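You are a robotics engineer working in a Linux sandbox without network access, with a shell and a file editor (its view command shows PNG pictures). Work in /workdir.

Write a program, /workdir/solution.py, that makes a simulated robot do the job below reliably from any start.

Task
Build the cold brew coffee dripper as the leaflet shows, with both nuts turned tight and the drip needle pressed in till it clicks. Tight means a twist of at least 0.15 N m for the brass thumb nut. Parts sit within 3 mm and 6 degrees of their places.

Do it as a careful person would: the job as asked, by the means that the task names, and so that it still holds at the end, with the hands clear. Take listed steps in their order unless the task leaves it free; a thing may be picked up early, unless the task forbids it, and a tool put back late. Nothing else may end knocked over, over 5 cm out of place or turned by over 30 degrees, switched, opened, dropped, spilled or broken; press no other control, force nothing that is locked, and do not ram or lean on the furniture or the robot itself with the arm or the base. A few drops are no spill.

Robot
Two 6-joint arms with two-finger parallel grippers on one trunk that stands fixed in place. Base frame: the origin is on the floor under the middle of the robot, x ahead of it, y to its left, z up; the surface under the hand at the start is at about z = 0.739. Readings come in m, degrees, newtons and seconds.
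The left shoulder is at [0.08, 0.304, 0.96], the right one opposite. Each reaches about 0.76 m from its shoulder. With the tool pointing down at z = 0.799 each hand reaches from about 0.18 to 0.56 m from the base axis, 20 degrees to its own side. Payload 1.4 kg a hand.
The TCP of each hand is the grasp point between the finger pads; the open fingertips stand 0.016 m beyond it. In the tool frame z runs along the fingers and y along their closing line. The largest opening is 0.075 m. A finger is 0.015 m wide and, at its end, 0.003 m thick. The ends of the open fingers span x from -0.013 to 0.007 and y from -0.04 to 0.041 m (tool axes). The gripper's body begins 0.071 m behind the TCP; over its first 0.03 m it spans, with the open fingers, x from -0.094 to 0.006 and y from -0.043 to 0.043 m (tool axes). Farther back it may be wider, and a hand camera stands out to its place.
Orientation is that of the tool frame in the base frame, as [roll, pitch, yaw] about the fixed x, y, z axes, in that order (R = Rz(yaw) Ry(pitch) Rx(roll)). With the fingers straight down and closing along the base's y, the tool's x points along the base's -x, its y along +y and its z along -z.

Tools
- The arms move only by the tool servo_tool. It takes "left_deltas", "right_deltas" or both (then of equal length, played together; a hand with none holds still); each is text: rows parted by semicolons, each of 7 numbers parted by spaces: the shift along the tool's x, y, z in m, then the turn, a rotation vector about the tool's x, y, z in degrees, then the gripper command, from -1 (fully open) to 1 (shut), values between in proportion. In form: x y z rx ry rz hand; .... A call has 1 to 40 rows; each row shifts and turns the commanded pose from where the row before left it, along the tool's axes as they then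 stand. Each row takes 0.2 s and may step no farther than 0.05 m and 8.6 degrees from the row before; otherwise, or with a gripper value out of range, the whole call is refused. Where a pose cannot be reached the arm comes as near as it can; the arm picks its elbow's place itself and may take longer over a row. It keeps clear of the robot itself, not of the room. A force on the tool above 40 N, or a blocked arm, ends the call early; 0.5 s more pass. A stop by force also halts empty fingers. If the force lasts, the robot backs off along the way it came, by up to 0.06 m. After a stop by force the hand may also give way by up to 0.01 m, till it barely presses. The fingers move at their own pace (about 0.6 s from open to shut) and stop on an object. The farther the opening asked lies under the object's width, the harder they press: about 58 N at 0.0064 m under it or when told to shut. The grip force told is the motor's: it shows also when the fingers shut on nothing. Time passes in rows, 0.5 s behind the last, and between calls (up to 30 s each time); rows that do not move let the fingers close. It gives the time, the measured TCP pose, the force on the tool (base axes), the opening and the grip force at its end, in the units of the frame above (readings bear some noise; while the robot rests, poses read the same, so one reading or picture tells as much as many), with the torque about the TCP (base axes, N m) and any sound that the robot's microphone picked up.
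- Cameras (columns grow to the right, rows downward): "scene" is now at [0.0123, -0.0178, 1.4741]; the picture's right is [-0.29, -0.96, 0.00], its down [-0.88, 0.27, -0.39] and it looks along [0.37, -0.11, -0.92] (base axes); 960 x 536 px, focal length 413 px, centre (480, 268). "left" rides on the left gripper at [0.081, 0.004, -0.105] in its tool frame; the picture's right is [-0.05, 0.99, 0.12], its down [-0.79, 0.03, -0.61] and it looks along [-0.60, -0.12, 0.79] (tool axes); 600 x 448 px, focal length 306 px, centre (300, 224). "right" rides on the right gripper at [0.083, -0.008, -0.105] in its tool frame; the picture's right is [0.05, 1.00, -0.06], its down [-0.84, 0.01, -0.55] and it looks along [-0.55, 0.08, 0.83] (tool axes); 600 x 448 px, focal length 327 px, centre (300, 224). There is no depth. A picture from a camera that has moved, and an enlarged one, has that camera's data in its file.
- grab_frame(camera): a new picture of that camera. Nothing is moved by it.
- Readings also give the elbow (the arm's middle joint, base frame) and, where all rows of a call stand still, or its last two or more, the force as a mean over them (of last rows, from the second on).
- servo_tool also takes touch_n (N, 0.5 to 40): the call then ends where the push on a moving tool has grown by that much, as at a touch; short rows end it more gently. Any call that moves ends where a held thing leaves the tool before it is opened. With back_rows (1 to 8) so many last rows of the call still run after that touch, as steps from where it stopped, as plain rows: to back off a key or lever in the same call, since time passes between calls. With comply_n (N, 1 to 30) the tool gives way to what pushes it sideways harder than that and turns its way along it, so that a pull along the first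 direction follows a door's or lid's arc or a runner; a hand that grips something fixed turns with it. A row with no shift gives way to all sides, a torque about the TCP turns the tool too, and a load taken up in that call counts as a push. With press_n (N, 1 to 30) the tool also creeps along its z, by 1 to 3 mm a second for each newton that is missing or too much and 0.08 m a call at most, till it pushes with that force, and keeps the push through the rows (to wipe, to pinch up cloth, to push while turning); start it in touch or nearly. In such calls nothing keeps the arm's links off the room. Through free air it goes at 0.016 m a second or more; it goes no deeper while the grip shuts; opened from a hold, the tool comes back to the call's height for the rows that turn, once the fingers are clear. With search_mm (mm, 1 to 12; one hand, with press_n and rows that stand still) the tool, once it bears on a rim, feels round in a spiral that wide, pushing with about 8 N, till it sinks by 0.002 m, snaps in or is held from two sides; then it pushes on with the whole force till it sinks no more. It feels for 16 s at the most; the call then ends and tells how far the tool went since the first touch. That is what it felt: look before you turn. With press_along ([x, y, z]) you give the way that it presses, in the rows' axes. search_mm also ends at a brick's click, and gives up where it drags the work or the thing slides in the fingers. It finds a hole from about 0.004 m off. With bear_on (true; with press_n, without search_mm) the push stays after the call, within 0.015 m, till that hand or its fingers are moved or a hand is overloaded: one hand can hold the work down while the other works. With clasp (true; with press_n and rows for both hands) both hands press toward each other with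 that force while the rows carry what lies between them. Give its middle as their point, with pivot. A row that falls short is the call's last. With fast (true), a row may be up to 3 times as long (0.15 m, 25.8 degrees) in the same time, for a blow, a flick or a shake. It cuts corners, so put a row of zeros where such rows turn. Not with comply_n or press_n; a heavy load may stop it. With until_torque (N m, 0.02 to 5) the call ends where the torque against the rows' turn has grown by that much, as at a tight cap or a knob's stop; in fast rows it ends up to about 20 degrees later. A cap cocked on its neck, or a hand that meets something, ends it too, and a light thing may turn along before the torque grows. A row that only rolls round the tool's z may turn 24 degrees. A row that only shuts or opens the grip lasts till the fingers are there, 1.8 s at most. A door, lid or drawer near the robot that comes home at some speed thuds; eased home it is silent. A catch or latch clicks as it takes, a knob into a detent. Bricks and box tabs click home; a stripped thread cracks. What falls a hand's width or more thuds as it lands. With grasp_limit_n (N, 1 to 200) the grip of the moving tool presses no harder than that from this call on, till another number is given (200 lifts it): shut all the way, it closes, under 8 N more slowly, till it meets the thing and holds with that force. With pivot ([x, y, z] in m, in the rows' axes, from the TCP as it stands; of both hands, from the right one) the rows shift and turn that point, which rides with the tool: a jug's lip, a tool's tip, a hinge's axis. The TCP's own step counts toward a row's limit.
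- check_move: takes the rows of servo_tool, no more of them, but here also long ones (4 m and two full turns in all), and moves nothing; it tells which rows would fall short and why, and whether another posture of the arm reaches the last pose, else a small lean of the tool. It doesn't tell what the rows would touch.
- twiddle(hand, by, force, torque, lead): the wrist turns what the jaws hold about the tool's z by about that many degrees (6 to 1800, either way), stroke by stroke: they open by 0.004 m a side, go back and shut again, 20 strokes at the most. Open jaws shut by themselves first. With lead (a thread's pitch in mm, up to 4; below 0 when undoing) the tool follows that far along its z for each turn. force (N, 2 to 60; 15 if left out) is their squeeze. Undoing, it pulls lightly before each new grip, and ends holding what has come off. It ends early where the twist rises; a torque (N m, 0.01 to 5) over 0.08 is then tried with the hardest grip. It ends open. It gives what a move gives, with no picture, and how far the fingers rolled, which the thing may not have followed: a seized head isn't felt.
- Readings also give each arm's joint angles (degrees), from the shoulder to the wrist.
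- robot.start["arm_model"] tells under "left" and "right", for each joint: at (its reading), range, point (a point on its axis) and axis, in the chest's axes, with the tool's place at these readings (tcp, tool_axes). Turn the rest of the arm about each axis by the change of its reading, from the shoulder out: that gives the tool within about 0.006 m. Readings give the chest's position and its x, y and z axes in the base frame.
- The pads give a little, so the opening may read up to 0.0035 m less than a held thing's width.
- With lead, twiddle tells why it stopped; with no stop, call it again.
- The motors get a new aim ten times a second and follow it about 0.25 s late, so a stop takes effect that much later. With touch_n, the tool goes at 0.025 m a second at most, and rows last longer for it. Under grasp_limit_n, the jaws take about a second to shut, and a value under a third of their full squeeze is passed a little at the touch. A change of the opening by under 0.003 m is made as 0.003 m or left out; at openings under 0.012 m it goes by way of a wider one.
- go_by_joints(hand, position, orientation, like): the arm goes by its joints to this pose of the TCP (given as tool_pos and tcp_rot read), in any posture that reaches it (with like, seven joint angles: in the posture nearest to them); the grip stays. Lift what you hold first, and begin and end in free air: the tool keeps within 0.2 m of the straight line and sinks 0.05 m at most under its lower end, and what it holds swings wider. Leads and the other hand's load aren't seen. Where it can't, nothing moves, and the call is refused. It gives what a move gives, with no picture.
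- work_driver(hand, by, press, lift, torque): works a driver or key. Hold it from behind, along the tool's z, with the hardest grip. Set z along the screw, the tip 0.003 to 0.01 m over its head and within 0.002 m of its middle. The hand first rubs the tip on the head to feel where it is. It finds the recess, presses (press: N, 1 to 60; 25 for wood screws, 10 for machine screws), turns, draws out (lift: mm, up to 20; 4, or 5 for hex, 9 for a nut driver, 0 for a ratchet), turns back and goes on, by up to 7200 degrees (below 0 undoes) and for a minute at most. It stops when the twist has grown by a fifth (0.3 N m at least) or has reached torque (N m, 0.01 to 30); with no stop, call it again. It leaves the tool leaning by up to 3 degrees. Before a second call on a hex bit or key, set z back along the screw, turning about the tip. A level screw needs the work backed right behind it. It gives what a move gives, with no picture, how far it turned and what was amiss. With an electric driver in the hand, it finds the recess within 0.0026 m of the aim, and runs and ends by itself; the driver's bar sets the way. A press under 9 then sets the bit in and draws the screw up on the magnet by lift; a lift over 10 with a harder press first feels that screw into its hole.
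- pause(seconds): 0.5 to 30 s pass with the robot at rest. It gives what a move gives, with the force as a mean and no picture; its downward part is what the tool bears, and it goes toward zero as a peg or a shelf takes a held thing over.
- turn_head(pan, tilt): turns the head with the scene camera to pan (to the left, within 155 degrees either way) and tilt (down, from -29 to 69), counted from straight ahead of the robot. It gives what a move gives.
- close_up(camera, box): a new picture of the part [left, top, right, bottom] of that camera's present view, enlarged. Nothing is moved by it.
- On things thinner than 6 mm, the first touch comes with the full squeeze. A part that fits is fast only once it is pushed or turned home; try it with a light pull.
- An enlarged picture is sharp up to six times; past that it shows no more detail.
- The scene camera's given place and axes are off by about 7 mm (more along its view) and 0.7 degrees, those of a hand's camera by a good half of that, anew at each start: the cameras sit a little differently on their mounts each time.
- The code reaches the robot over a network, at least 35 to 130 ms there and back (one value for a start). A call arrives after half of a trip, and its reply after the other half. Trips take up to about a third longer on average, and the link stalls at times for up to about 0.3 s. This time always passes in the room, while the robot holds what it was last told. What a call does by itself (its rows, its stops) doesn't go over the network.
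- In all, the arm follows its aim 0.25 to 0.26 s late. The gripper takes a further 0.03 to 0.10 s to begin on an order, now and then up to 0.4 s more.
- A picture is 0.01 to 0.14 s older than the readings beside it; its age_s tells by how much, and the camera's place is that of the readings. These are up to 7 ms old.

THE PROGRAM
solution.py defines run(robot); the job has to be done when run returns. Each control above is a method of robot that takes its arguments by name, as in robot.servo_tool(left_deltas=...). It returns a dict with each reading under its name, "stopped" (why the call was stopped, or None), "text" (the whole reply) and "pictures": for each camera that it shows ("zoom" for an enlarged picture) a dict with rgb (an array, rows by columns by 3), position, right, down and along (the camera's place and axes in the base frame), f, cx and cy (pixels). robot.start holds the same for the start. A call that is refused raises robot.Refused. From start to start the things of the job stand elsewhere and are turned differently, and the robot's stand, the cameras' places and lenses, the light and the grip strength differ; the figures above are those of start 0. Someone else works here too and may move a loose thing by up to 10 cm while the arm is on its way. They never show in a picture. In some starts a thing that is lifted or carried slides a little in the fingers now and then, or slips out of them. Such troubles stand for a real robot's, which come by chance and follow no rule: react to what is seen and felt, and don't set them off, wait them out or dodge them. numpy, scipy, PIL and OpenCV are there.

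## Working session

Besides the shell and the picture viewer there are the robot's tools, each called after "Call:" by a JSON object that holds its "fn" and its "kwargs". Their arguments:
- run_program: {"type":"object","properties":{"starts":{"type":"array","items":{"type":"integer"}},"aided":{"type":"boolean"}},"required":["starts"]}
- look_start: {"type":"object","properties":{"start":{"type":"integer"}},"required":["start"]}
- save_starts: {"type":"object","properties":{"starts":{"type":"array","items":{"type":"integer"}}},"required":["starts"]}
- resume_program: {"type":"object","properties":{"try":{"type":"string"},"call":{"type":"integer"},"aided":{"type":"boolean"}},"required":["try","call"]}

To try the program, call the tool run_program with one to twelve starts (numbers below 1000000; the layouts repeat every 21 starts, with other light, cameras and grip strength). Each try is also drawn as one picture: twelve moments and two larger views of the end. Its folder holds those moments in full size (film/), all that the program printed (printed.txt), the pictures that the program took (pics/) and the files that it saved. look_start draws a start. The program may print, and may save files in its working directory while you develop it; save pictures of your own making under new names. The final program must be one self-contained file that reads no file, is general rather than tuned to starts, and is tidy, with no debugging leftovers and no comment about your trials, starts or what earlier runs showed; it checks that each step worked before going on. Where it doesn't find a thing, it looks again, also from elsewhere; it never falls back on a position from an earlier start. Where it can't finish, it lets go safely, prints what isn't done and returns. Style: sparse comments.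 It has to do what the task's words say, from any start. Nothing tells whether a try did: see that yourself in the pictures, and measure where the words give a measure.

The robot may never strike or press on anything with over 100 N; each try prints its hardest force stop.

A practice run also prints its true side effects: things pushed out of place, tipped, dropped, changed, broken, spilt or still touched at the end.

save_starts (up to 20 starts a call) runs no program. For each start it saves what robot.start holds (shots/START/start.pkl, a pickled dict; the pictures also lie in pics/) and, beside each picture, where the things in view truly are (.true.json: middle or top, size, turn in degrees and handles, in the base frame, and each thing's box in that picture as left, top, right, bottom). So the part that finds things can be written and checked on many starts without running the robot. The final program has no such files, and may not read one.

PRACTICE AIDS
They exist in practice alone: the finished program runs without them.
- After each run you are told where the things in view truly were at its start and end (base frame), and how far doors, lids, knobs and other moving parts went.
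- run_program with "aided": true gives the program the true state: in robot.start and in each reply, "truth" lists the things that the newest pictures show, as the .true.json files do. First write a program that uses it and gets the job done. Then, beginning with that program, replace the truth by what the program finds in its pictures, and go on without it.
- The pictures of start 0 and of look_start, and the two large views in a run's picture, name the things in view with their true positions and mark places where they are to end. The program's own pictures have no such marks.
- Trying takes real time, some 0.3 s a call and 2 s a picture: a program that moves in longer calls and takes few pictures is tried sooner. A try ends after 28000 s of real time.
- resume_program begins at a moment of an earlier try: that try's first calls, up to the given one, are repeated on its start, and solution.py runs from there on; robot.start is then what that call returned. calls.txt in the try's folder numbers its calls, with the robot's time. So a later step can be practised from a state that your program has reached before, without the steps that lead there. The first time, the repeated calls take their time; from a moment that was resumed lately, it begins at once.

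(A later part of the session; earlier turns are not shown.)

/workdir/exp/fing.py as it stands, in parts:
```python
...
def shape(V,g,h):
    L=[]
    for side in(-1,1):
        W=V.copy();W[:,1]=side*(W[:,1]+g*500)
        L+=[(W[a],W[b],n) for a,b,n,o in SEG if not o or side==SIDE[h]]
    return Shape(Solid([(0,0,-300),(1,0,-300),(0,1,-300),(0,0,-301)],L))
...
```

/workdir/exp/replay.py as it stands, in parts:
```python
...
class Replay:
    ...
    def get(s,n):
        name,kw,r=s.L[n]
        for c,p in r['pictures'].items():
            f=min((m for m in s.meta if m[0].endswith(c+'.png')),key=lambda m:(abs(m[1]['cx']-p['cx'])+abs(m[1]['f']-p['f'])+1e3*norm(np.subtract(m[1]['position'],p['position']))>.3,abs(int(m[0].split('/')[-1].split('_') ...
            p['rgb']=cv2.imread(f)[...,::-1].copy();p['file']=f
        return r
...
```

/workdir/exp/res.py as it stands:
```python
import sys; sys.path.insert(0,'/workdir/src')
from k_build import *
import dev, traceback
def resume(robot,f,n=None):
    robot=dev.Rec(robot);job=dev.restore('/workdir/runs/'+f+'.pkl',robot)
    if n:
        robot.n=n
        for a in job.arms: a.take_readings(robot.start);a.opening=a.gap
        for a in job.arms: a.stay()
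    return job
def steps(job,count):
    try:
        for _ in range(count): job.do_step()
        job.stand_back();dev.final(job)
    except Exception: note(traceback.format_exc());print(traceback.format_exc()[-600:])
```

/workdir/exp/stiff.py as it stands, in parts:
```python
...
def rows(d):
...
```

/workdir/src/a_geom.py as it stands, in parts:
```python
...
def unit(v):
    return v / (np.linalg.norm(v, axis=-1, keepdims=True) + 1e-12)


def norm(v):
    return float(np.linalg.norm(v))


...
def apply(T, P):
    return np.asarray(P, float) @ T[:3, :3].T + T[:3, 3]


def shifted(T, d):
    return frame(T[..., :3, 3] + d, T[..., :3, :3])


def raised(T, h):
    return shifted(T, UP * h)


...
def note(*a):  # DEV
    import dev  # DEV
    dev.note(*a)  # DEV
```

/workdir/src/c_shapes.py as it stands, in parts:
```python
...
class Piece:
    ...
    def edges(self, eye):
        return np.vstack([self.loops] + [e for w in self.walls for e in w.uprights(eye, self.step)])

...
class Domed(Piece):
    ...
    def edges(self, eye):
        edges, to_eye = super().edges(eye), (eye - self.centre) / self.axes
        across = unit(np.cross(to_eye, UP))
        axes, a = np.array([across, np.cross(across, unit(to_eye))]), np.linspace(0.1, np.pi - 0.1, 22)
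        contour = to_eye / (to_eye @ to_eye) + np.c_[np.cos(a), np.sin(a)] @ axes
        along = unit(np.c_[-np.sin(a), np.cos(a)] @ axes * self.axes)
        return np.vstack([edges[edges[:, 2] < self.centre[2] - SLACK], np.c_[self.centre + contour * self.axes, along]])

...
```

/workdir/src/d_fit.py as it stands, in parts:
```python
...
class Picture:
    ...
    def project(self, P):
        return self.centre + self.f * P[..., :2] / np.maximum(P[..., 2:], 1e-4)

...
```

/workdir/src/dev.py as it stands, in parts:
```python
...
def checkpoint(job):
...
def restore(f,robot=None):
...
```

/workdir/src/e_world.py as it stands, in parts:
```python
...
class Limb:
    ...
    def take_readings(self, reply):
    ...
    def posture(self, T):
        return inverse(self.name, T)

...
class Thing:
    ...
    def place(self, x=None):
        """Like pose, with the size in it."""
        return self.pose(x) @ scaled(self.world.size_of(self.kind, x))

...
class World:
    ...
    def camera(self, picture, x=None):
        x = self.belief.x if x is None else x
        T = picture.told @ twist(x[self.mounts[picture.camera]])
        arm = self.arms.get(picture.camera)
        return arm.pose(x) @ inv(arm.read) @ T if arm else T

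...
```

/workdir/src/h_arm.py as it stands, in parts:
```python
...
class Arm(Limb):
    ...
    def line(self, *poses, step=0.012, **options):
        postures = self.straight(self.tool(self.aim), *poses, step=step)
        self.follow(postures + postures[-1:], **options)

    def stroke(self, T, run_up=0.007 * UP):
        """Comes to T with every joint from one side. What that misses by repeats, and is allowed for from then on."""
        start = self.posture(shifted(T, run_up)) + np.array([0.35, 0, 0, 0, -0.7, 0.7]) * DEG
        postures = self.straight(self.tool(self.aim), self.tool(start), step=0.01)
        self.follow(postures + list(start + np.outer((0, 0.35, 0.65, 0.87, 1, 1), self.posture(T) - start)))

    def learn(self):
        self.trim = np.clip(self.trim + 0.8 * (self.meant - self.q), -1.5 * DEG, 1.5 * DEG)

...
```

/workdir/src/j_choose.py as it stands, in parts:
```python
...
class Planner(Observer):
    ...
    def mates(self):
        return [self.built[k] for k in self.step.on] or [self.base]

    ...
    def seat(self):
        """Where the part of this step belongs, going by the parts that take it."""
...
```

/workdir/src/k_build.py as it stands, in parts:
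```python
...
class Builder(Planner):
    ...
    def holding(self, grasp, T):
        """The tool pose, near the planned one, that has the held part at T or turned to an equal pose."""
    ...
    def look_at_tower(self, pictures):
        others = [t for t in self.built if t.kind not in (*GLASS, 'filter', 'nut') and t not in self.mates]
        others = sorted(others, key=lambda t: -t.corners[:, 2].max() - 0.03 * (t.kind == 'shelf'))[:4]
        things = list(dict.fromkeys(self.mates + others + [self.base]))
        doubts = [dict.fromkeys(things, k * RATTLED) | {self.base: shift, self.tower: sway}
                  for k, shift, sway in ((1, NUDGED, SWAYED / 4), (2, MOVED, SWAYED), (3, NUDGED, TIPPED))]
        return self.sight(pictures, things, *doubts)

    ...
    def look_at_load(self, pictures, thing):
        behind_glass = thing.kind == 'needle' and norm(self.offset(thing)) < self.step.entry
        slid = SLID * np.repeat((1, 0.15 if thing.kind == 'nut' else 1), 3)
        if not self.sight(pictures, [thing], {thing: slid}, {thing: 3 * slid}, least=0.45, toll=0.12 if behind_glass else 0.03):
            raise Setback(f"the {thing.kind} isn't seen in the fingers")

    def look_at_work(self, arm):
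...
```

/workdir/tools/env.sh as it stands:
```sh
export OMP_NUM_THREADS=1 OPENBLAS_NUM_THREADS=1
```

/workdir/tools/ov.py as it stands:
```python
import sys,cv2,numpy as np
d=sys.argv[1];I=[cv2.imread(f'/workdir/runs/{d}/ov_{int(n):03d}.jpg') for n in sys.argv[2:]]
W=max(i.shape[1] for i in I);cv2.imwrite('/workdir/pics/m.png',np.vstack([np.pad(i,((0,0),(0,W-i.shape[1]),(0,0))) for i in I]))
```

```bash
cd /workdir && grep -v settle runs/044_start450/say.txt | cut -c1-200 | head -70
```

```text
321/434/486 == checkpoint 9 s 1.0541 table 0.7465 real 486 cpu 1 {}
321/434/486    truth s 1.060 [0.489, 0.151, 0.761] 175 dish [-1. -0.] [184.  201.9] t0; filter [-1.  1.] [131.1 181.1] t0; glass [-1.  1.] [127.4 189.6] t0; funnel [0. 0.] [ 93.4 116. ] t0; beaker [1.
321/434/487 plan short 2.23 left [2. 38. 92. 19. 3. 6.] lean 31 31 home
323/438/491     sight#1 short 0.77 0.80/225 z2 0 d [0.26 0.28 0.38]
327/445/498  gap 22.3 23.2 [-0.07 0.53 0.68]
330/447/503     sight#2 rack 0.00 0.82/92 0.92/141 z2 5 d [-0.01 -1.53 5.65]
330/447/503   rack lifted 12.2 -10.4 [-3.18 7.13 5.12 -3.42 -0.31 -0.52]
333/450/513     sight#3 rack 0.00 0.86/38 0.85/145 z2 3 d [-1.3 -1.79 -0.44]
333/450/513   rack lifted 0.392 -10.4 [-0.65 -0.62 0.31 -0.02 0.05 0.28]
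336/454/522     sight#4 long,dish,shelf,long,funnel,base 0.80 0.74/125 0.76/486 z2 2 d [-0.25 0.86 -0.45]
336/454/522     sight#5 short 0.82 0.81/200 0.89/108 z2 3 d [-1.23 -0.47 -1.03]
340/458/529     sight#6 long,dish,shelf,long,funnel,base 0.79 0.67/107 0.76/425 z2 1 d [0.14 -0.12 0.26]
340/458/529     sight#7 short 0.79 0.76/186 0.91/100 z2 5 d [-0.04 0.14 -0.14]
340/458/529   lined up [-2.22 0.63 16.19] 0.436
343/460/535     sight#8 long,dish,shelf,long,funnel,base 0.79 0.68/98 0.76/428 z2 1 d [-0.05 -0.37 0.23]
343/460/535     sight#9 short 0.79 0.76/199 0.90/101 z2 2 d [0.04 -0.03 0.09]
343/460/535   lined up [-0.25 0.5 16.73] 0.233
344/462/540   down 9.5 [0.47 0.25 8.85] [11.6 -4.1 2.5]
345/464/546   down 2.5 [0.4 0.27 2.29] [11.7 -3.2 3.1]
346/465/550   down -1.5 [0.92 0.13 -0.05] [8.8 -3.9 5. ]
350/469/558     sight#10 long,dish,shelf,long,funnel,base 0.84 0.69/92 0.80/715 z2 1 d [-0.18 0.17 -0.23]
350/469/558     sight#11 short 0.81 0.78/216 0.89/178 z2 3 d [0.29 0.31 0.5 ]
350/469/558   seated True [0.28 0.21 0.33] 0.119
350/469/558 == checkpoint 10 s 1.0540 table 0.7465 real 558 cpu 3 {'servo_tool': 59, 'close_up': 9}
350/469/558    truth s 1.060 [0.489, 0.151, 0.761] 175 dish [-1. -0.] [184.  201.9] t0; filter [-1.  1.] [131.1 181.1] t0; glass [-1.  1.] [127.4 189.6] t0; funnel [0. 0.] [ 93.4 116. ] t0; beaker [1.
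350/469/558 plan short 0.434 left [8. 45. 78. 33. 0. 1.] lean 24 24 home
353/473/563     sight#12 short 0.80 0.80/227 0.84/181 z2 2 d [0.12 -0.56 0.23]
356/479/568  gap 22.5 23.2 [0.46 -0.08 -0.11]
359/480/574     sight#13 rack 0.00 0.88/104 0.85/169 z2 2 d [0.02 -0.82 -0.05]
359/480/574   rack lifted 0.313 -9.75 [-0.2 0.03 -0.16 0.2 0.14 0.41]
362/485/585     sight#14 long,short,dish,shelf,long,base 0.81 0.83/446 0.79/704 z2 4 d [0.77 0.3 0.24]
362/485/586     sight#15 short 0.70 0.67 0.69/200 0.76/109 z2 2 d [-0.45 -0.75 -0.03]
366/488/594     sight#16 long,short,dish,shelf,long,base 0.81 0.82/485 0.79/650 z2 4 d [0.02 -0.18 0.28]
366/488/594     sight#17 short 0.73 0.70 0.73/198 0.77/98 z2 5 d [-0.14 0.01 -0.21]
366/488/594   lined up [-1.45 0.78 16.98] 0.288
369/491/600     sight#18 long,short,dish,shelf,long,base 0.80 0.81/491 0.80/647 z2 3 d [-0.09 -0.02 -0.44]
369/491/600     sight#19 short 0.71 0.68 0.72/202 0.74/100 z2 2 d [-0.08 -0.02 -0.06]
369/491/600   lined up [-0.09 -0.15 17.64] 0.252
370/494/606   down 9.5 [0.04 -0.19 9.48] [4.2 -1.8 2.2]
371/495/611   down 2.5 [0.19 -0.26 3.34] [2.2 -1.9 2.5]
372/497/616   down -1.5 [0.03 -0.07 0.66] [3.6 -1.8 5.3]
376/500/625     sight#20 long,short,dish,shelf,long,base 0.80 0.79/618 0.77/668 z2 2 d [0.11 0.16 -0.25]
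376/500/626     sight#21 short 0.73 0.70 0.76/238 0.73/174 z2 1 d [-0.06 0.1 0.34]
376/500/626   seated True [-0.03 0.04 0.21] 0.0559
377/505/630 == final 11 real 630 cpu 7 {'servo_tool': 118, 'close_up': 18}
378/505/631    truth s 1.060 [0.489, 0.151, 0.761] 175 dish [-1. -0.] [184.  201.9] t0; filter [-1.  1.] [131.1 181.1] t0; glass [-1.  1.] [127.4 189.6] t0; funnel [0. 0.] [ 93.4 116. ] t0; beaker [1.
```

```bash
cd /workdir && awk -F/ '$1>=471 && $1<=600' runs/043_start444/say.txt | grep -v -e settle -e 'sight#' | cut -c1-170 | head -90
```

```text
471/732/1397    truth s 0.935 [0.414, 0.225, 0.752] -99 nut [71.  0.] [235.3 251.3] t0; dish [-0.  2.] [184.  202.1] t0; filter [-0.  1.] [131.6 180.7] t0; glass [-0.  1.
471/732/1397   sway [0.06 0.7 0.75 0.05 -0.21 0.21] [-0.18 -0.21 -0.07 0.12 0.32 0.07]
471/732/1397   misfit 0.386 [0.49 -0.94 -0. ]
471/732/1397 == checkpoint 13 s 0.9319 table 0.7396 real 1397 cpu 70 {'servo_tool': 1174, 'turn_head': 1, 'pause': 6, 'grab_frame': 6, 'close_up': 132, 'go_by_joints': 9}
471/732/1397    truth s 0.935 [0.414, 0.225, 0.752] -99 nut [71.  0.] [235.3 251.3] t0; dish [-0.  2.] [184.  202.1] t0; filter [-0.  1.] [131.6 180.7] t0; glass [-0.  1.
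471/732/1398 plan nut 2.78 left [-63. 65. 61. 17. -0. -0.] lean 37 37 home
476/744/1405  gap 21.6 22.7 [0.02 0.1 -0.88]
484/756/1424   lined up [-1.72 1.58 7.3 ] 0.49
487/758/1429   lined up [-0.27 -0.09 9.04] 0.189
488/761/1434   down 1.5 [6.01 -0.41 4.87] [5. -0.6 5. ]
492/763/1446   pressed: caught? False True 0.00725
499/769/1456   lined up [-2.1 2.31 7.63] 0.711
502/772/1461   lined up [0.59 0.39 8.94] 0.0687
503/774/1465   down 1.5 [7.08 -0.99 5.26] [4.4 0.2 5.8]
507/777/1479   pressed: caught? False True 0.0061
514/782/1489   lined up [-1.86 -0.32 8.78] 0.307
517/785/1494   lined up [0.16 -1.12 8.84] 0.25
518/787/1499   down 1.5 [8.19 -1.31 5.08] [4.7 0.7 6.5]
522/790/1513   pressed: caught? False True 0.00715
529/796/1524   lined up [-0.54 2.52 10.13] 0.3
532/799/1529   lined up [0.7 1.53 8.45] 0.218
533/801/1535   down 1.5 [9.51 0.86 4.78] [4.1 -0.3 5. ]
537/804/1549   pressed: caught? False True 0.00644
544/809/1559   lined up [-3.84 -1.35 9.69] 0.372
547/812/1564   lined up [-1.62 0.6 11.15] 0.0983
548/814/1569   down 1.5 [2.45 0.52 5.2 ] [0.8 0.1 4.6]
552/817/1582   pressed: caught? False True 0.00555
559/823/1593   lined up [-0.77 0.02 7.75] 0.832
562/826/1598   lined up [0.43 -0.41 7.11] 0.254
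563/828/1604   down 1.5 [8.03 -1.33 4.59] [4.7 -0.1 5.2]
567/830/1619   pressed: caught? False True 0.00735
568/833/1622 SETBACK Setback("the nut doesn't go into its place")
571/836/1627 leaving nut 3.46 True
578/841/1638   lined up [-2.06 1.83 8.96] 0.321
581/844/1643   lined up [-1.04 -0.29 10.12] 0.143
582/846/1648   down 1.5 [0.15 -1.14 2.23] [0.3 0.4 1.8]
583/848/1653   down -1.5 [4.6 -1.79 1.31] [-0.9 0.4 2.8]
587/851/1667   seated True [-0.1 0.02 0.41] 0.0206
587/851/1667 screw left lean 16 sweep 132
590/856/1672   seated True [-0.19 -0.01 0.84] 0.0388
590/856/1672    truth s 0.935 [0.414, 0.225, 0.752] -99 nut [71.  0.] [235.3 251.3] t0; dish [-1.  2.] [184.  202.1] t0; filter [-0.  1.] [131.6 180.7] t0; glass [-0.  1.
592/861/1688   stroke 6.84 [0.05 -0.01 0.08] 22.3 10.1 [-0.13 -0.58 -1.52]
594/869/1712   stroke 6.47 [0.09 -0.05 0.08] 22.8 16.8 [0.17 -0.4 -1.85]
596/876/1737   stroke 6.11 [0.05 -0.04 0.11] 22.1 7.8 [-0.17 -0.8 -1.39]
598/883/1757   stroke 5.74 [0.03 -0.07 0.07] 22.5 13.8 [-0.01 -1.58 -0.6 ]
600/890/1779   stroke 5.37 [0.05 -0.07 0.08] 22.5 10.2 [0.5 -1.25 -0.96]
```

```bash
cd /workdir && cat > solution.py <<'E'
import sys; sys.path[:0]=['/workdir/exp','/workdir/src']
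from res import *
def tru(job,thing):
    T=dev.REC.truth;p=thing.position
    n=min([t for t in T if 'nut' in t['name']],key=lambda t:norm(np.array(t['centre'])-p),default=None)
    s=min([t for t in T if 'short' in t['name']],key=lambda t:norm(np.array(t['centre'])-p),default=None)
    note('    TRUE nut',n and {k:n.get(k) for k in ('centre','foot_top_z','tilt')},'post',s and {k:s.get(k) for k in ('centre','top','foot_top_z','tilt')},'believed',thing.position*1000,job.seat[:3,3]*1000)
def insert(self,grasp):
    arm, thing, step, size = grasp.arm, grasp.arm.load, self.step, MM * self.world.scale
    offset = partial(self.offset, thing)
    def over(height, aside=0): return shifted(self.holding(grasp, raised(self.seat, height * size)), aside)
    self.look_at_work(arm);arm.line(over(14))
    note('posture',arm.q/DEG,(arm.posture(over(1))-arm.posture(over(11)))/DEG)
    for k in range(3):
        arm.stroke(over(9.5));self.look_at_work(arm);note('lined',offset());tru(self,thing);arm.learn()
    dev.checkpoint(self)
    for k in range(2):
        arm.stroke(over(9.5));note('stroke',offset(),(arm.q-arm.meant)/DEG)
        arm.line(over(6.5),step=.002);note('  line',offset(),(arm.q-arm.meant)/DEG)
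    self.look_at_work(arm);note('  seen',offset());tru(self,thing)
    arm.stroke(over(16));note('stroke',offset(),(arm.q-arm.meant)/DEG)
    arm.line(over(6.5),step=.002);note('  line',offset(),(arm.q-arm.meant)/DEG)
    for h in (5.5,4.5,3.5):
        arm.line(over(h),step=.002);note('  step',h,offset(),(arm.q-arm.meant)/DEG,arm.force)
    self.look_at_work(arm);note('  seen',offset());tru(self,thing)
    raise dev.Done
Builder.insert=insert
def run(robot):
    job=resume(robot,'043_start444/state_471')
    try: steps(job,1)
    except dev.Done: pass
E
```

```text
(no output)
```

Call:
{"fn": "resume_program", "kwargs": {"try": "043_start444", "call": 471, "aided": true}}

```text
start 444: the program ran to its end; ended at 779 s after 33 calls; force stops 0; side effects: ct nut1 is still touched; picture: runs/045_start444/film.png
truly, at the start (base frame, m): dripper base middle [0.414, 0.225, 0.752], turned -99.0 degrees; long post middle [0.571, 0.521, 0.818], turned 96.0 degrees; short post middle [0.574, 0.478, 0.8], turned 180.0 degrees; long post middle [0.568, 0.564, 0.818], turned -167.0 degrees; short post middle [0.578, 0.435, 0.8], turned 84.0 degrees; dripper shelf middle [0.437, 0.076, 0.76], turned 154.0 degrees; dripper shelf middle [0.433, -0.058, 0.76], turned 0.0 degrees; cork cup middle [0.261, 0.57, 0.755], turned 171.0 degrees; coffee beaker middle [0.393, 0.367, 0.78], turned 24.0 degrees; beaker funnel middle [0.643, -0.036, 0.751], turned 33.0 degrees; amber grounds glass middle [0.452, 0.402, 0.769], turned 154.0 degrees; steel filter middle [0.582, 0.275, 0.763], turned -39.0 degrees; shower dish middle [0.339, 0.52, 0.748], turned 106.0 degrees; blue water flask middle [0.592, 0.18, 0.776], turned 140.0 degrees; flask lid middle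 [0.566, -0.245, 0.747], turned -30.0 degrees; brass thumb nut middle [0.28, -0.034, 0.748], turned -11.0 degrees
truly, at the end (base frame, m): dripper base middle [0.414, 0.225, 0.752], turned -99.0 degrees; long post middle [0.405, 0.159, 0.825], turned 78.0 degrees; short post middle [0.426, 0.292, 0.927], turned 172.0 degrees; long post middle [0.425, 0.292, 0.825], turned 171.0 degrees; short post middle [0.405, 0.159, 0.927], turned 77.0 degrees; dripper shelf middle [0.416, 0.225, 0.881], turned 81.0 degrees; dripper shelf middle [0.416, 0.226, 0.955], turned 81.0 degrees; cork cup middle [0.414, 0.226, 0.766], turned 105.0 degrees; coffee beaker middle [0.413, 0.226, 0.795], turned 0.0 degrees; beaker funnel middle [0.414, 0.227, 0.838], turned 49.0 degrees; amber grounds glass middle [0.416, 0.225, 0.888], turned 127.0 degrees; steel filter middle [0.416, 0.225, 0.886], turned -19.0 degrees; shower dish middle [0.417, 0.225, 0.921], turned 56.0 degrees; blue water flask middle [0.592, 0.18, 0.776], turned 140.0 degrees; flask lid middle [0.566, -0.245, 0.747], turned -30.0 degrees; brass thumb nut middle [0.406, 0.159, 0.968], turned -29.0 degrees
```

```bash
cd /workdir && grep -v -e settle runs/045_start444/say.txt | cut -c1-330 | tail -n +3 | head -70
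```

```text
471/734/1258 plan nut 2.78 left [-63. 65. 61. 17. -0. -0.] lean 37 37 home
473/739/1263     sight#1 nut 0.78 0.88/60 z2 2 d [1.14 0.28 1.16]
477/746/1269  gap 21.6 22.7 [1.59 1.43 0.71]
481/754/1286     sight#2 short,shelf,short,dish,shelf,base 0.74 0.73 0.68/412 0.75/1034 z2 13 d [-0.04 -0.2 0.5 ]
481/754/1287     sight#3 nut 0.83 0.92/39 0.97/22 z2 2 d [1.05 -0.03 0.67]
482/756/1289 posture [-1.33 0.92 105.43 42.69 1.7 2. ] [0. 0.13 2. -2.13 0. 0. ]
485/758/1295     sight#4 short,shelf,short,dish,shelf,base 0.77 0.70/375 0.78/967 z2 4 d [-0.06 0.48 -0.42]
485/758/1295     sight#5 nut 0.76 0.87/38 0.87/22 z2 0 d [-0.1 -0.02 0.03]
485/758/1295 lined [-1.37 1.44 8.55]
485/758/1295     TRUE nut {'centre': [0.404, 0.159, 0.968], 'foot_top_z': [0.96, 0.975], 'tilt': 0} post {'centre': [0.424, 0.292, 0.927], 'top': None, 'foot_top_z': [0.885, 0.969], 'tilt': 0} believed [427.57 292.14 972.12] [428.85 290.8 964.15]
488/761/1301     sight#6 short,shelf,short,dish,shelf,base 0.76 0.69/363 0.78/961 z2 3 d [-0.07 -0.51 -0.27]
488/761/1301     sight#7 nut 0.74 0.84/38 0.85/22 z2 2 d [-0. 0.07 -0.04]
488/761/1301 lined [-1.35 -0.41 7.51]
488/761/1301     TRUE nut {'centre': [0.404, 0.159, 0.968], 'foot_top_z': [0.96, 0.975], 'tilt': 0} post {'centre': [0.424, 0.292, 0.927], 'top': None, 'foot_top_z': [0.885, 0.969], 'tilt': 0} believed [427.58 290.43 971.15] [428.85 290.82 964.15]
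491/763/1306     sight#8 short,shelf,short,dish,shelf,base 0.76 0.68/413 0.78/976 z2 2 d [0.03 -0.14 -0.32]
491/763/1306     sight#9 nut 0.78 0.90/39 0.86/22 z2 0 d [0. -0.02 0.01]
491/763/1306 lined [0.66 -0.14 9.93]
491/763/1306     TRUE nut {'centre': [0.404, 0.159, 0.968], 'foot_top_z': [0.96, 0.975], 'tilt': 0} post {'centre': [0.424, 0.292, 0.927], 'top': None, 'foot_top_z': [0.885, 0.969], 'tilt': 0} believed [429.45 290.7 973.41] [428.83 290.83 964.16]
491/763/1306 == checkpoint 13 s 0.9318 table 0.7396 real 1306 cpu 5 {'servo_tool': 38, 'close_up': 7}
491/763/1306    truth s 0.935 [0.414, 0.225, 0.752] -99 nut [71.  0.] [235.3 251.3] t0; dish [-0.  2.] [184.  202.1] t0; filter [-0.  1.] [131.6 180.7] t0; glass [-0.  1.] [127.3 190.4] t0; funnel [-2. -0.] [ 93.  116.6] t0; beaker [-1. -1.] [ 16.  101.6] t0; cup [-1. -0.] [11.8 43.9] t0; shelf [-1. -0.] [225.7 235.3] t0 y0; she
492/766/1311 stroke [-0.81 0.06 8.24] [-0.12 -0.06 0.26 -0.1 0.05 0.04]
493/768/1313   line [-0.35 0.05 6.51] [0. -0.05 0.12 -0.05 -0.06 -0.03]
494/770/1316 stroke [0.04 -0.44 8.89] [-0.13 0.14 -0.19 0.2 0.11 -0.05]
495/771/1318   line [-0.13 -0.8 6.06] [-0.21 0.02 0.01 0.03 0.2 -0.02]
497/771/1320     sight#10 short,shelf,short,dish,shelf,base 0.76 0.67/361 0.78/963 z2 2 d [-0.02 0.02 -0.5 ]
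497/771/1320     sight#11 nut 0.72 0.74 0.86/40 0.87/23 z2 0 d [-0.1 0.12 -0.24]
497/771/1320   seen [-0.12 -0.73 6.32]
497/771/1320     TRUE nut {'centre': [0.404, 0.159, 0.968], 'foot_top_z': [0.96, 0.975], 'tilt': 0} post {'centre': [0.424, 0.292, 0.927], 'top': None, 'foot_top_z': [0.885, 0.969], 'tilt': 0} believed [428.73 290.17 970.06] [428.84 290.85 964.17]
498/774/1325 stroke [-0.02 -0.74 14.82] [-0.1 0.13 0.05 -0.05 0.13 0.03]
499/776/1328   line [-0.38 -0.73 6.48] [-0.15 0.16 -0.2 0.3 0.16 -0.03]
500/777/1330   step 5.5 [-0.16 -0.74 4.78] [-0.15 0.14 -0.12 0.16 0.17 -0.03] [0.8 -0.3 1.3]
501/778/1334   step 4.5 [-0.16 -0.74 4.76] [-0.18 0.18 -0.34 0.37 0.18 0.01] [1.9 -0.1 3.3]
502/779/1340   step 3.5 [2.16 -0.83 4.77] [-0.24 0.16 -0.29 -0.15 0.22 0.05] [2.8 0.4 3.3]
504/779/1343     sight#12 short,shelf,short,dish,shelf,base 0.69 0.76 0.73/366 0.80/973 z2 20 d [1.45 -0.47 0.04]
504/779/1343     sight#13 nut 0.78 0.89/37 0.89/22 z2 2 d [0.05 -0.02 0.18]
504/779/1343   seen [3.15 -0.96 4.95]
504/779/1343     TRUE nut {'centre': [0.406, 0.159, 0.968], 'foot_top_z': [0.96, 0.975], 'tilt': 1} post {'centre': [0.426, 0.292, 0.927], 'top': None, 'foot_top_z': [0.885, 0.97], 'tilt': 1} believed [430.87 290.35 968.79] [427.94 291.25 964.18]
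```

```bash
cd /workdir && . tools/env.sh && python tools/ov.py 045_start444 10 11 && ls runs/045_start444/pics | tail -12 && cat exp/replay.py
```

```text
539_zoom.json
539_zoom.png
540_zoom.json
540_zoom.png
545_zoom.json
545_zoom.png
546_zoom.json
546_zoom.png
552_zoom.json
552_zoom.png
553_zoom.json
553_zoom.png
"""Replays a run's log to the program (no robot): valid while the program asks the same calls."""
import sys; sys.path.insert(0,'/workdir/src')
from k_build import *
import dev,pickle,glob,json
class End(BaseException): pass
class Replay:
    class Refused(Exception): pass
    def __init__(s,d,n,stop):
        s.L={};s.n=n;s.stop=stop;f=open(d+'/log.pkl','rb')
        files=[p for p in sorted(glob.glob(d+'/pics/*.png'),key=lambda p:int(p.split('/')[-1].split('_')[0]))]
        s.meta=[(p,json.load(open(p[:-3]+'json'))) for p in files]
        while True:
            try: n,name,kw,r=pickle.load(f)
            except EOFError: break
            s.L[n]=(name,kw,r)
    def get(s,n):
        name,kw,r=s.L[n]
        for c,p in r['pictures'].items():
            f=min((m for m in s.meta if m[0].endswith(c+'.png')),key=lambda m:(abs(m[1]['cx']-p['cx'])+abs(m[1]['f']-p['f'])+1e3*norm(np.subtract(m[1]['position'],p['position']))>.3,abs(int(m[0].split('/')[-1].split('_')[0])-n*1.2)))[0]
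            p['rgb']=cv2.imread(f)[...,::-1].copy();p['file']=f
        return r
    def __getattr__(s,name):
        def call(**kw):
            s.n+=1
            if s.n>s.stop: raise End
            assert s.L[s.n][0]==name,(s.n,name,s.L[s.n][0])
            return s.get(s.n)
        return call
def upto(d,n,stop):
    dev.OUT=sys.stdout;dev.checkpoint=lambda j:None
    job=dev.restore(f'{d}/state_{n}.pkl',Replay(d,n,stop))
    try:
        for _ in range(17): job.do_step()
    except End: pass
    return job
```

View /workdir/pics/m.png

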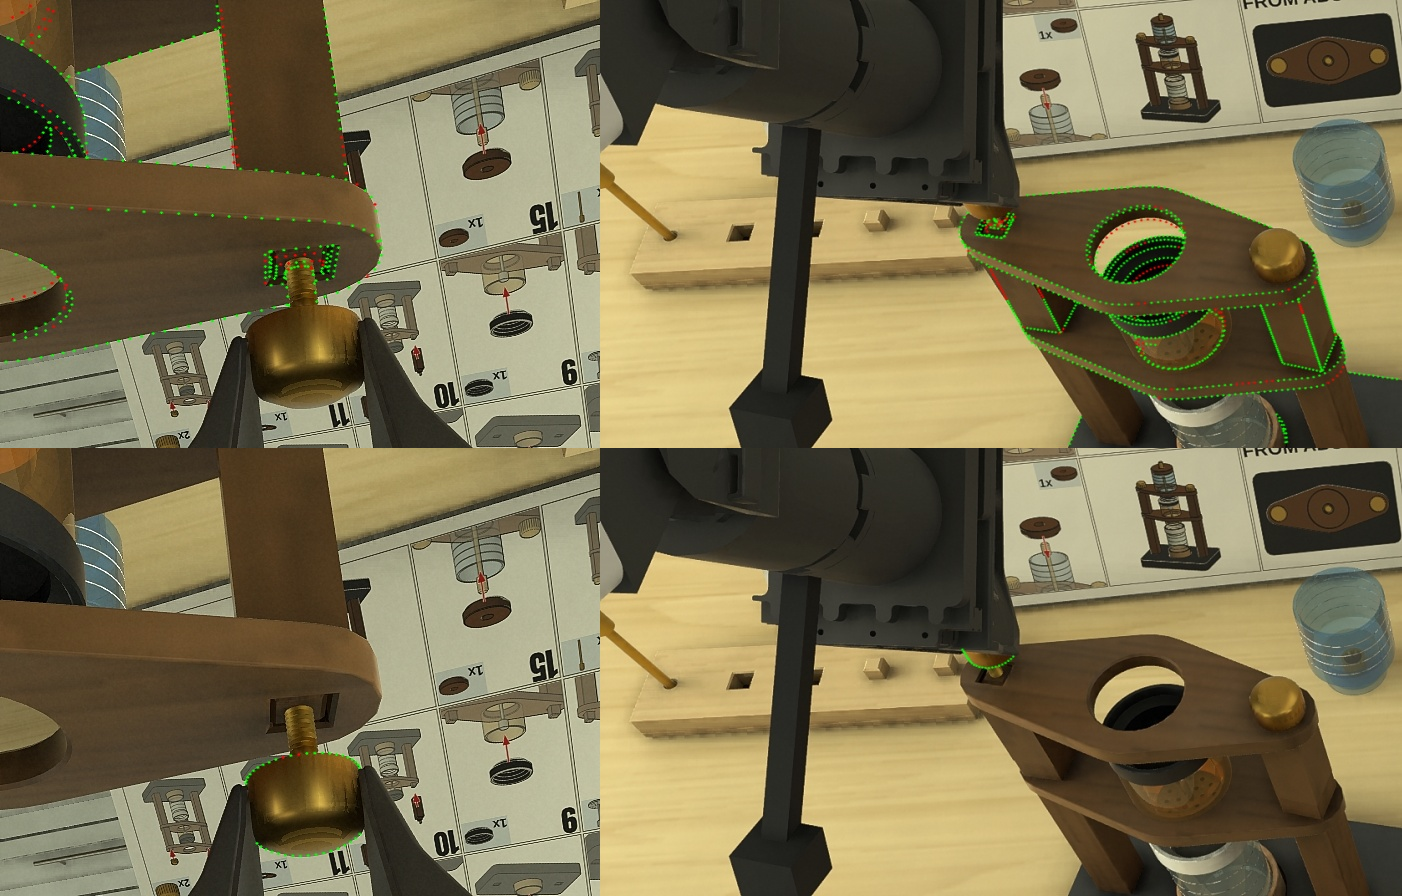

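```bash
cd /workdir && . tools/env.sh && cat > exp/nz.py <<'E'
import sys; sys.path[:0]=['/workdir/exp','/workdir/src']
from replay import *
d='runs/045_start444'
R=Replay(d,491,600);job=dev.restore(d+'/state_491.pkl',R);dev.OUT=sys.stdout
dev.sighted=lambda *a:None
arm=job.world.arms['left'];nut=arm.load;post=job.mates[0]
for n in range(492,496):
    for a in job.arms: a.take_readings(R.L[n][2])
pics=[Picture(R.get(n)['pictures']['zoom'],c) for n,c in ((496,'left'),(497,'scene'))]
job.look_at_tower(pics);job.look_at_load(pics,nut);print(job.offset(nut))
w=job.world;rows=[]
for p in pics:
    C=w.camera(p);print(C[:3,3],unit(nut.position-C[:3,3]),norm(nut.position-C[:3,3]))
    c=p.project(apply(inv(C),nut.position));h=int(p.f*.022/norm(nut.position-C[:3,3]));k=700/(2*h)
    M=np.array([[k,0,350-k*c[0]],[0,k,350-k*c[1]]]);im=cv2.warpAffine(p.rgb,M,(700,700),flags=cv2.INTER_CUBIC);im2=im.copy()
    for t,col in ((nut,(0,255,0)),(post,(255,0,255)),(job.tower.top_shelf,(0,255,255))):
        T=t.place();e=t.shape.edges(apply(np.linalg.inv(T),C[:3,3]))
        for u in p.project(apply(inv(C)@T,e[:,:3])): cv2.circle(im2,tuple(((M@np.r_[u,1])*8).astype(int).tolist()),12,col,-1,cv2.LINE_AA,3)
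    rows.append(np.hstack([im,im2]))
cv2.imwrite('pics/m.png',np.vstack(rows)[...,::-1])
E
timeout 200 python exp/nz.py
```

```text
[ 2.98 -1.27  6.14]
[0.29 0.3  1.03] [ 0.92 -0.05 -0.39] 0.15198272880532201
[0.04 0.   1.47] [ 0.56  0.41 -0.72] 0.6977296261497196
```

View /workdir/pics/m.png

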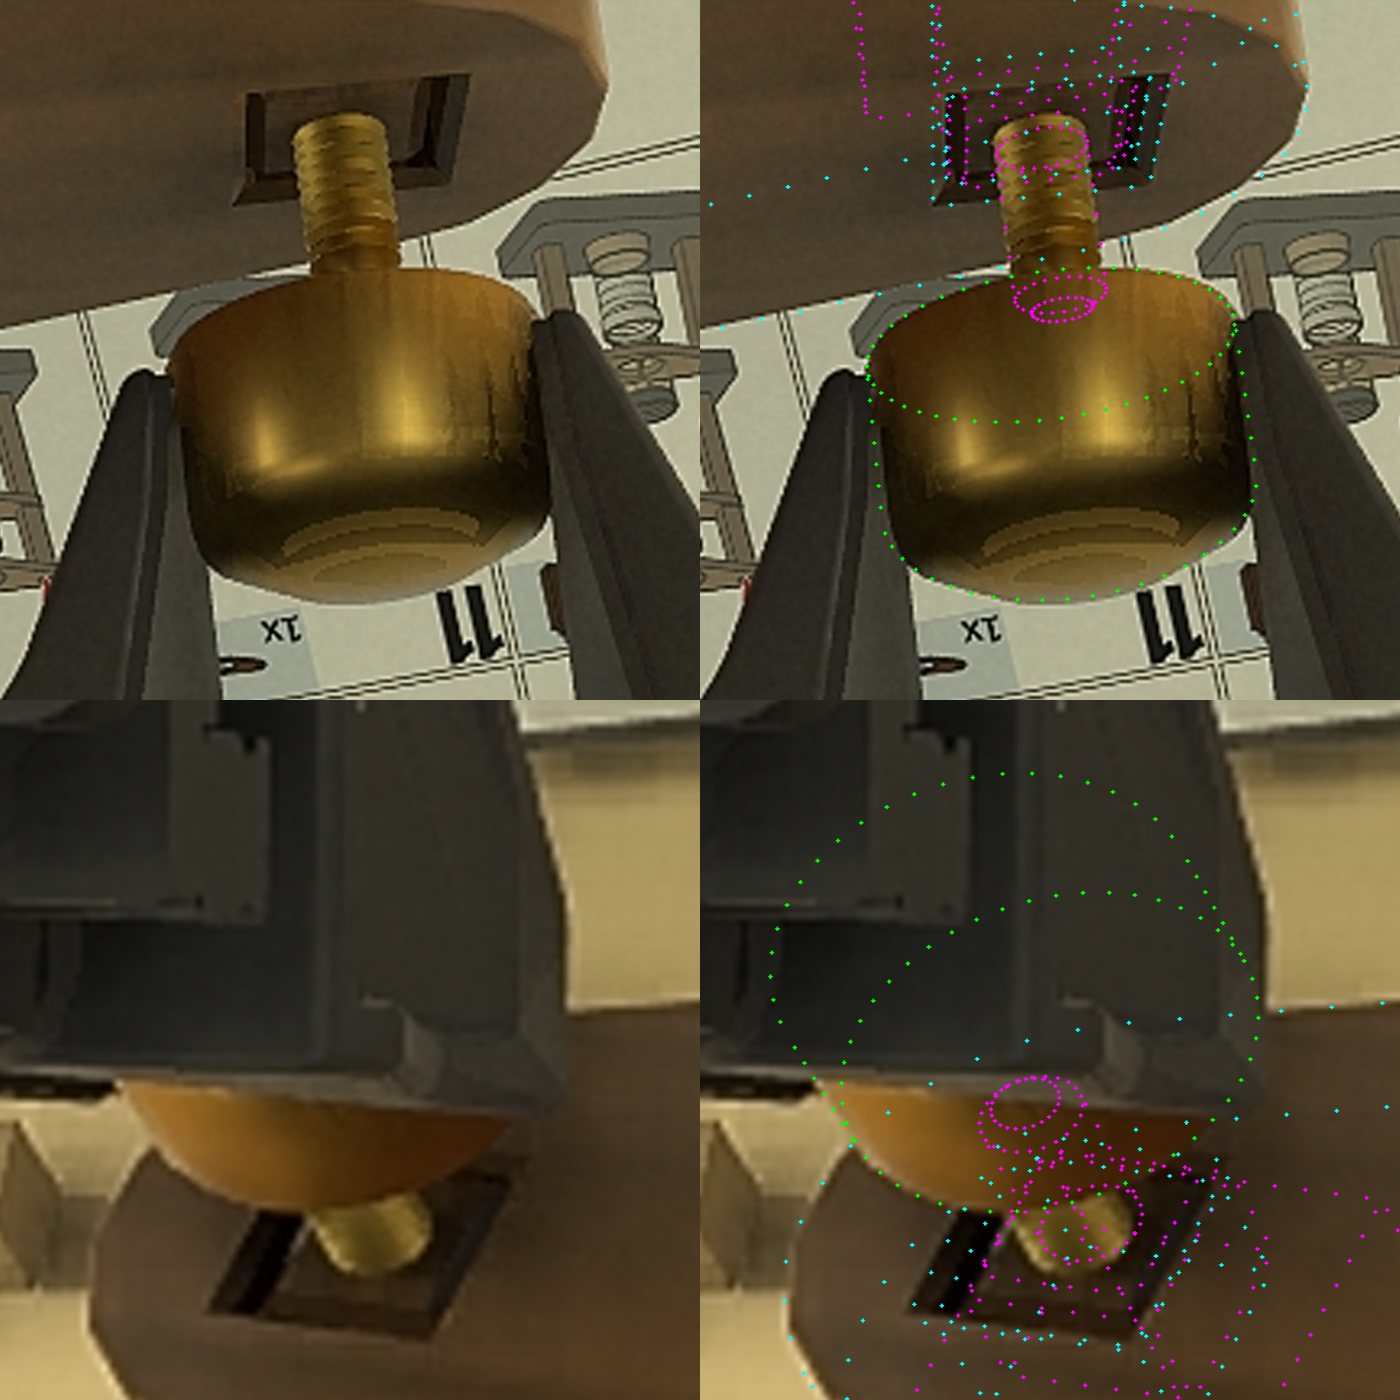

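```bash
cd /workdir && . tools/env.sh && cat > /tmp/a.py <<'E'
import sys; sys.path[:0]=['/workdir/exp','/workdir/src']
from replay import *
d='runs/045_start444'
R=Replay(d,491,600)
for n in (490,491,496,497,503,504): print(n,R.get(n)['pictures']['zoom']['file'],[(t['name'][-4:],t['centre'],t['size'],t.get('box')) for t in R.L[n][2]['truth'] if 'nut' in t['name'] or 'short' in t['name']])
E
timeout 200 python /tmp/a.py | cut -c1-420; cat src/d_fit.py
```

```text
490 runs/045_start444/pics/539_zoom.png [('post', [0.424, 0.292, 0.927], [0.021, 0.021, 0.084], None), ('post', [0.404, 0.159, 0.927], [0.021, 0.021, 0.084], None), (' nut', [0.404, 0.159, 0.968], [0.023, 0.022, 0.015], None)]
491 runs/045_start444/pics/540_zoom.png [('post', [0.424, 0.292, 0.927], [0.021, 0.021, 0.084], None), ('post', [0.404, 0.159, 0.927], [0.021, 0.021, 0.084], None), (' nut', [0.404, 0.159, 0.968], [0.023, 0.022, 0.015], None)]
496 runs/045_start444/pics/545_zoom.png [('post', [0.424, 0.292, 0.927], [0.021, 0.021, 0.084], None), ('post', [0.404, 0.159, 0.927], [0.021, 0.021, 0.084], None), (' nut', [0.404, 0.159, 0.968], [0.023, 0.022, 0.015], None)]
497 runs/045_start444/pics/553_zoom.png [('post', [0.424, 0.292, 0.927], [0.021, 0.021, 0.084], None), ('post', [0.404, 0.159, 0.927], [0.021, 0.021, 0.084], None), (' nut', [0.404, 0.159, 0.968], [0.023, 0.022, 0.015], None)]
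503 runs/045_start444/pics/552_zoom.png [('post', [0.426, 0.292, 0.927], [0.021, 0.021, 0.084], None), ('post', [0.405, 0.159, 0.927], [0.021, 0.021, 0.084], None), (' nut', [0.406, 0.159, 0.968], [0.023, 0.022, 0.015], None)]
504 runs/045_start444/pics/553_zoom.png [('post', [0.426, 0.292, 0.927], [0.021, 0.021, 0.084], None), ('post', [0.405, 0.159, 0.927], [0.021, 0.021, 0.084], None), (' nut', [0.406, 0.159, 0.968], [0.023, 0.022, 0.015], None)]
from c_body import *


# ---------------------------------------------------------------- fitting shapes to pictures

OPPONENT = np.array([[0.3, 0.5, 0.2], [0.9, -0.9, 0.0], [0.35, 0.35, -0.7]], np.float32)


def sample(image, uv):
    uv = uv.astype(np.float32)
    return cv2.remap(image, uv[..., 0], uv[..., 1], cv2.INTER_LINEAR, borderMode=cv2.BORDER_REPLICATE)


def edge_strength(slope, light):
    contrast = (slope / (0.8 + 0.012 * light)) ** 2
    return contrast / (1 + contrast)


class Picture:
    def __init__(self, data, camera=None):
        self.camera = camera
        self.rgb = np.asarray(data['rgb'], np.uint8)
        self.f = float(data['f'])
        self.centre = np.array([data['cx'], data['cy']]) - 0.5
        self.size = np.array(self.rgb.shape[1::-1])
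        U, _, V = np.linalg.svd(np.c_[data['right'], data['down'], data['along']])
        self.told = frame(data['position'], U @ V)

    def project(self, P):
        return self.centre + self.f * P[..., :2] / np.maximum(P[..., 2:], 1e-4)

    def ray(self, uv):
        xy = (np.asarray(uv, float) - self.centre) / self.f
        return np.concatenate([xy, np.ones(xy.shape[:-1] + (1,))], -1)

    def shows(self, P, border=3):
        uv = self.project(P)
        return (P[..., 2] > 0.01) & np.all((uv > border) & (uv < self.size - 1 - border), -1)

    @cached_property
    def tones(self):
        return cv2.GaussianBlur(cv2.transform(self.rgb.astype(np.float32), OPPONENT), (0, 0), 0.6)

    @cached_property
    def hues(self):
        """Logarithms of brightness, redness and blueness at half size."""
        small = cv2.pyrDown(self.rgb).astype(np.float32)
        return cv2.transform(np.log(small + 8), np.array([[1 / 3, 1 / 3, 1 / 3], [1, -1, 0], [0, -1, 1]]))

    @cached_property
    def pyramid(self):
        """Edge strength in eight directions, max-pooled to five resolutions."""
        gx = cv2.Sobel(self.tones, -1, 1, 0, scale=0.125)
        gy = cv2.Sobel(self.tones, -1, 0, 1, scale=0.125)
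        add = np.ones((1, 3))
        a = cv2.GaussianBlur(cv2.transform(gx * gx - gy * gy, add), (0, 0), 1.0)
        b = cv2.GaussianBlur(cv2.transform(2 * gx * gy, add), (0, 0), 1.0)
        power, angle = cv2.cartToPolar(a, b)
        crest = power / (cv2.dilate(power, np.ones((3, 3))) + 1e-6)
        strength = edge_strength(0.7 * np.sqrt(power), cv2.blur(self.tones[..., 0], (7, 7))) * crest
        layers, levels = [], []
        for k in range(8):
            off = np.abs(np.abs(angle - np.float32(k * np.pi / 4)) - np.float32(np.pi))
            layers.append((255 * strength * np.clip((off - 2.1) / 0.5, 0, 1)).astype(np.uint8))
        for _ in range(5):
            levels.append(np.array([cv2.GaussianBlur(m, (3, 3), 0.7) for m in layers]))
            layers = [cv2.dilate(m, np.ones((3, 3)))[::2, ::2] for m in layers]
        return levels

    def strength(self, uv, normal, level):
        """Edge strength, from 0 to 1, across the normals at these pixels."""
        maps = self.pyramid[level]
        way = np.round(np.arctan2(normal[..., 1], normal[..., 0]) * 8 / np.pi).astype(int) % 8
        cell = (uv / 2 ** level + 0.5).astype(np.int32)
        u, v = np.clip(cell[..., 0], 0, maps.shape[2] - 1), np.clip(cell[..., 1], 0, maps.shape[1] - 1)
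        return maps[way, v, u] * np.float32(1 / 255)

    def crossings(self, uv, normal, reach):
        """Offsets and strengths of the edges that cross each normal."""
        steps = np.arange(-reach - 2, reach + 3)
        line = uv[:, None] + steps[:, None] * normal[:, None]
        along = normal[:, None, ::-1] * (1, -1)
        tones = sum(sample(self.tones, line + k * along) for k in (-3, -1.5, 0, 1.5, 3)) / 5
        slope = np.linalg.norm(tones[:, 2:] - tones[:, :-2], axis=2) / 2
        left, mid, right = slope[:, :-2], slope[:, 1:-1], slope[:, 2:]
        peak = (mid > left) & (mid >= right)
        fine = np.where(peak, 0.5 * (right - left) / (np.abs(2 * mid - left - right) + 1e-6), 0)
        return steps[2:-2] + fine, edge_strength(mid, tones[:, 2:-2, 0]) * peak


def stitch(whole, tiles):
    """One picture out of enlarged parts of the whole view, with that view's exposure."""
    f = tiles[0]['f']
    corners = [-f / t['f'] * np.array([t['cx'], t['cy']]) for t in tiles]
    origin = np.min(corners, 0)
    ends = [c - origin + f / t['f'] * np.array(t['rgb'].shape[1::-1]) for t, c in zip(tiles, corners)]
    rgb = np.zeros((*np.max(ends, 0).astype(int)[::-1], 3), np.uint8)
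    for t, corner in zip(tiles, corners):
        part, shrink = np.asarray(t['rgb'], np.uint8), whole['f'] / t['f']
        u, v = np.maximum(corner * whole['f'] / f + (whole['cx'], whole['cy']), 0).round().astype(int)
        same = whole['rgb'][v:v + round(part.shape[0] * shrink), u:u + round(part.shape[1] * shrink)]
        part = cv2.transform(part, np.diag(same.mean((0, 1)) / part.mean((0, 1))))
        cv2.warpAffine(part, np.c_[f / t['f'] * np.eye(2), corner - origin], rgb.shape[1::-1],
                       rgb, cv2.INTER_CUBIC, cv2.BORDER_TRANSPARENT)
    return dict(tiles[0], rgb=rgb, cx=-origin[0], cy=-origin[1])


def unhidden(P, blockers):
    """Which points the camera sees past the blockers, each a shape and the transform from the camera into it."""
    seen = np.ones(len(P), bool)
    for shape, back in blockers:
        if seen.any():
            seen[seen] = ~shape.hides(apply(back, P[seen]), back[:3, 3])
    return seen


class Trace:
    """The visible edge points of one shape in one picture."""

    def __init__(self, picture, view, index, shape, A, blockers):
        self.picture, self.view, self.index = picture, view, index
        edges = shape.edges(np.linalg.inv(A)[:3, 3])
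        edges = edges[picture.shows(apply(A, edges[:, :3]))]
        self.edges = edges[unhidden(apply(A, edges[:, :3]), blockers)]
        self.points = np.c_[self.edges[:, :3], np.ones(len(self.edges))]
        self.support = np.zeros(len(self.edges))

    def place(self, A, slopes):
        P = self.points @ A[:3].T
        self.depth = np.maximum(P[:, 2], 0.01)
        self.uv = self.picture.project(P)
        along = unit(self.picture.project(P + 1e-4 * self.edges[:, 3:] @ A[:3, :3].T) - self.uv)
        self.normal = along[:, ::-1] * (1, -1)
        dP = np.einsum('kij,nj->nik', slopes[:, :3], self.points)
        z = self.depth[:, None, None]
        self.motion = self.picture.f * (dP[:, :2] - P[:, :2, None] * dP[:, 2:] / z) / z
        self.across = np.einsum('ni,nik->nk', self.normal, self.motion)


class Fit:
    """Finds the parameters, each of unit variance about zero, that lay shapes' edges on those of pictures.

    views holds each picture with its blockers; model(x) gives for each the shapes' transforms into its camera.
    """

    def __init__(self, views, shapes, model, count):
        self.views, self.shapes, self.model, self.x = views, shapes, model, np.zeros(count)
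        self.information = np.eye(count)
        self.slopes = (np.array([model(0.01 * e) for e in np.eye(count)]) - model(self.x)) * 100
        self.retrace()

    def retrace(self):
        self.traces = []
        for v, ((picture, blockers), places) in enumerate(zip(self.views, self.model(self.x))):
            blockers = list(zip(self.shapes, np.linalg.inv(places))) + blockers
            traces = [Trace(picture, v, k, shape, places[k], blockers) for k, shape in enumerate(self.shapes)]
            self.traces += [t for t in traces if len(t.edges) > 3]
        self.place()

    def place(self):
        places = self.model(self.x)
        for t in self.traces:
            t.place(places[t.view, t.index], self.slopes[:, t.view, t.index])

    def search(self, rng, swarm=700, repeats=2):
        """Coarse-to-fine random search within the prior; it is linear, so it is repeated after a long step."""
        if not self.traces:
            return self
        thin = max(1, sum(len(t.uv) for t in self.traces) // 500)
        picks = [slice(None, None, min(thin, 1 + len(t.uv) // 60)) for t in self.traces]
        across = np.vstack([t.across[k] for t, k in zip(self.traces, picks)])
        gain, axes = np.linalg.eigh(across.T @ across / len(across))
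        if gain.sum() < 1.5:
            return self
        top = int(np.clip(np.ceil(np.log2(np.sqrt(gain.sum()) / 3 + 1e-3)), 0, 4))
        X = 1.3 * rng.standard_normal((2 * swarm, len(self.x)))
        X[0] = self.x
        X = self.x + (X - self.x) @ (axes * (gain > 0.05)) @ axes.T
        for level in np.repeat(np.arange(top, -1, -1), 2):
            score = -0.004 * len(across) * np.sum(X ** 2, 1)
            moves = (X - self.x).astype(np.float32)
            for t, k in zip(self.traces, picks):
                uv = np.tensordot(moves, t.motion[k].astype(np.float32), (1, 2)) + t.uv[k].astype(np.float32)
                score += t.picture.strength(uv, t.normal[k], level).sum(1)
            best = X[np.argsort(-score)[:swarm // 14]]
            spread = 0.7 * (gain > 0.05) / np.sqrt(1 + np.maximum(gain, 0) / 4.0 ** level)
            X = np.repeat(best, 13, 0)
            X = np.vstack([best, X + (rng.standard_normal(X.shape) * spread) @ axes.T])
        pixels, self.x = np.abs(across @ (best[0] - self.x)).mean(), best[0]
        self.retrace()
        return self.search(rng, swarm, repeats - 1) if repeats and pixels > 15 else self

    def refine(self, widths=(2.5, 1.8, 1.2, 0.9, 0.8)):
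        """Gauss-Newton steps toward softly assigned edges, with a shrinking tolerance in pixels."""
        for width in widths:
            found = [t.picture.crossings(t.uv, t.normal, int(3 * width + 2)) for t in self.traces]
            step = np.zeros(len(self.x))
            for _ in range(4):
                H, g = np.eye(len(self.x)), -self.x
                for t, (offset, strength) in zip(self.traces, found):
                    miss = offset - (t.across @ step)[:, None]
                    near = strength * np.exp(-0.5 * (miss / width) ** 2)
                    total = near.sum(1) + 1e-9
                    aim = (near * offset).sum(1) / total
                    weight = total / (total + 0.25) / (1.0 + (0.4 * MM * t.picture.f / t.depth) ** 2)
                    H = H + t.across.T @ (weight[:, None] * t.across)
                    g = g + t.across.T @ (weight * aim)
                    t.support = (strength * np.exp(-0.5 * (miss / 1.2) ** 2)).max(1)
                step = np.linalg.solve(H, g)
            self.x, self.information = self.x + step, H
            self.place()
        return self

    def support(self, index=None, view=None):
        """How much of the visible outline lies on edges, and how many points that is of."""
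        parts = [t.support for t in self.traces if index in (None, t.index) and view in (None, t.view)]
        if not parts:
            return 0.0, 0
        points = np.concatenate(parts)
        return float(points.mean()), len(points)
```

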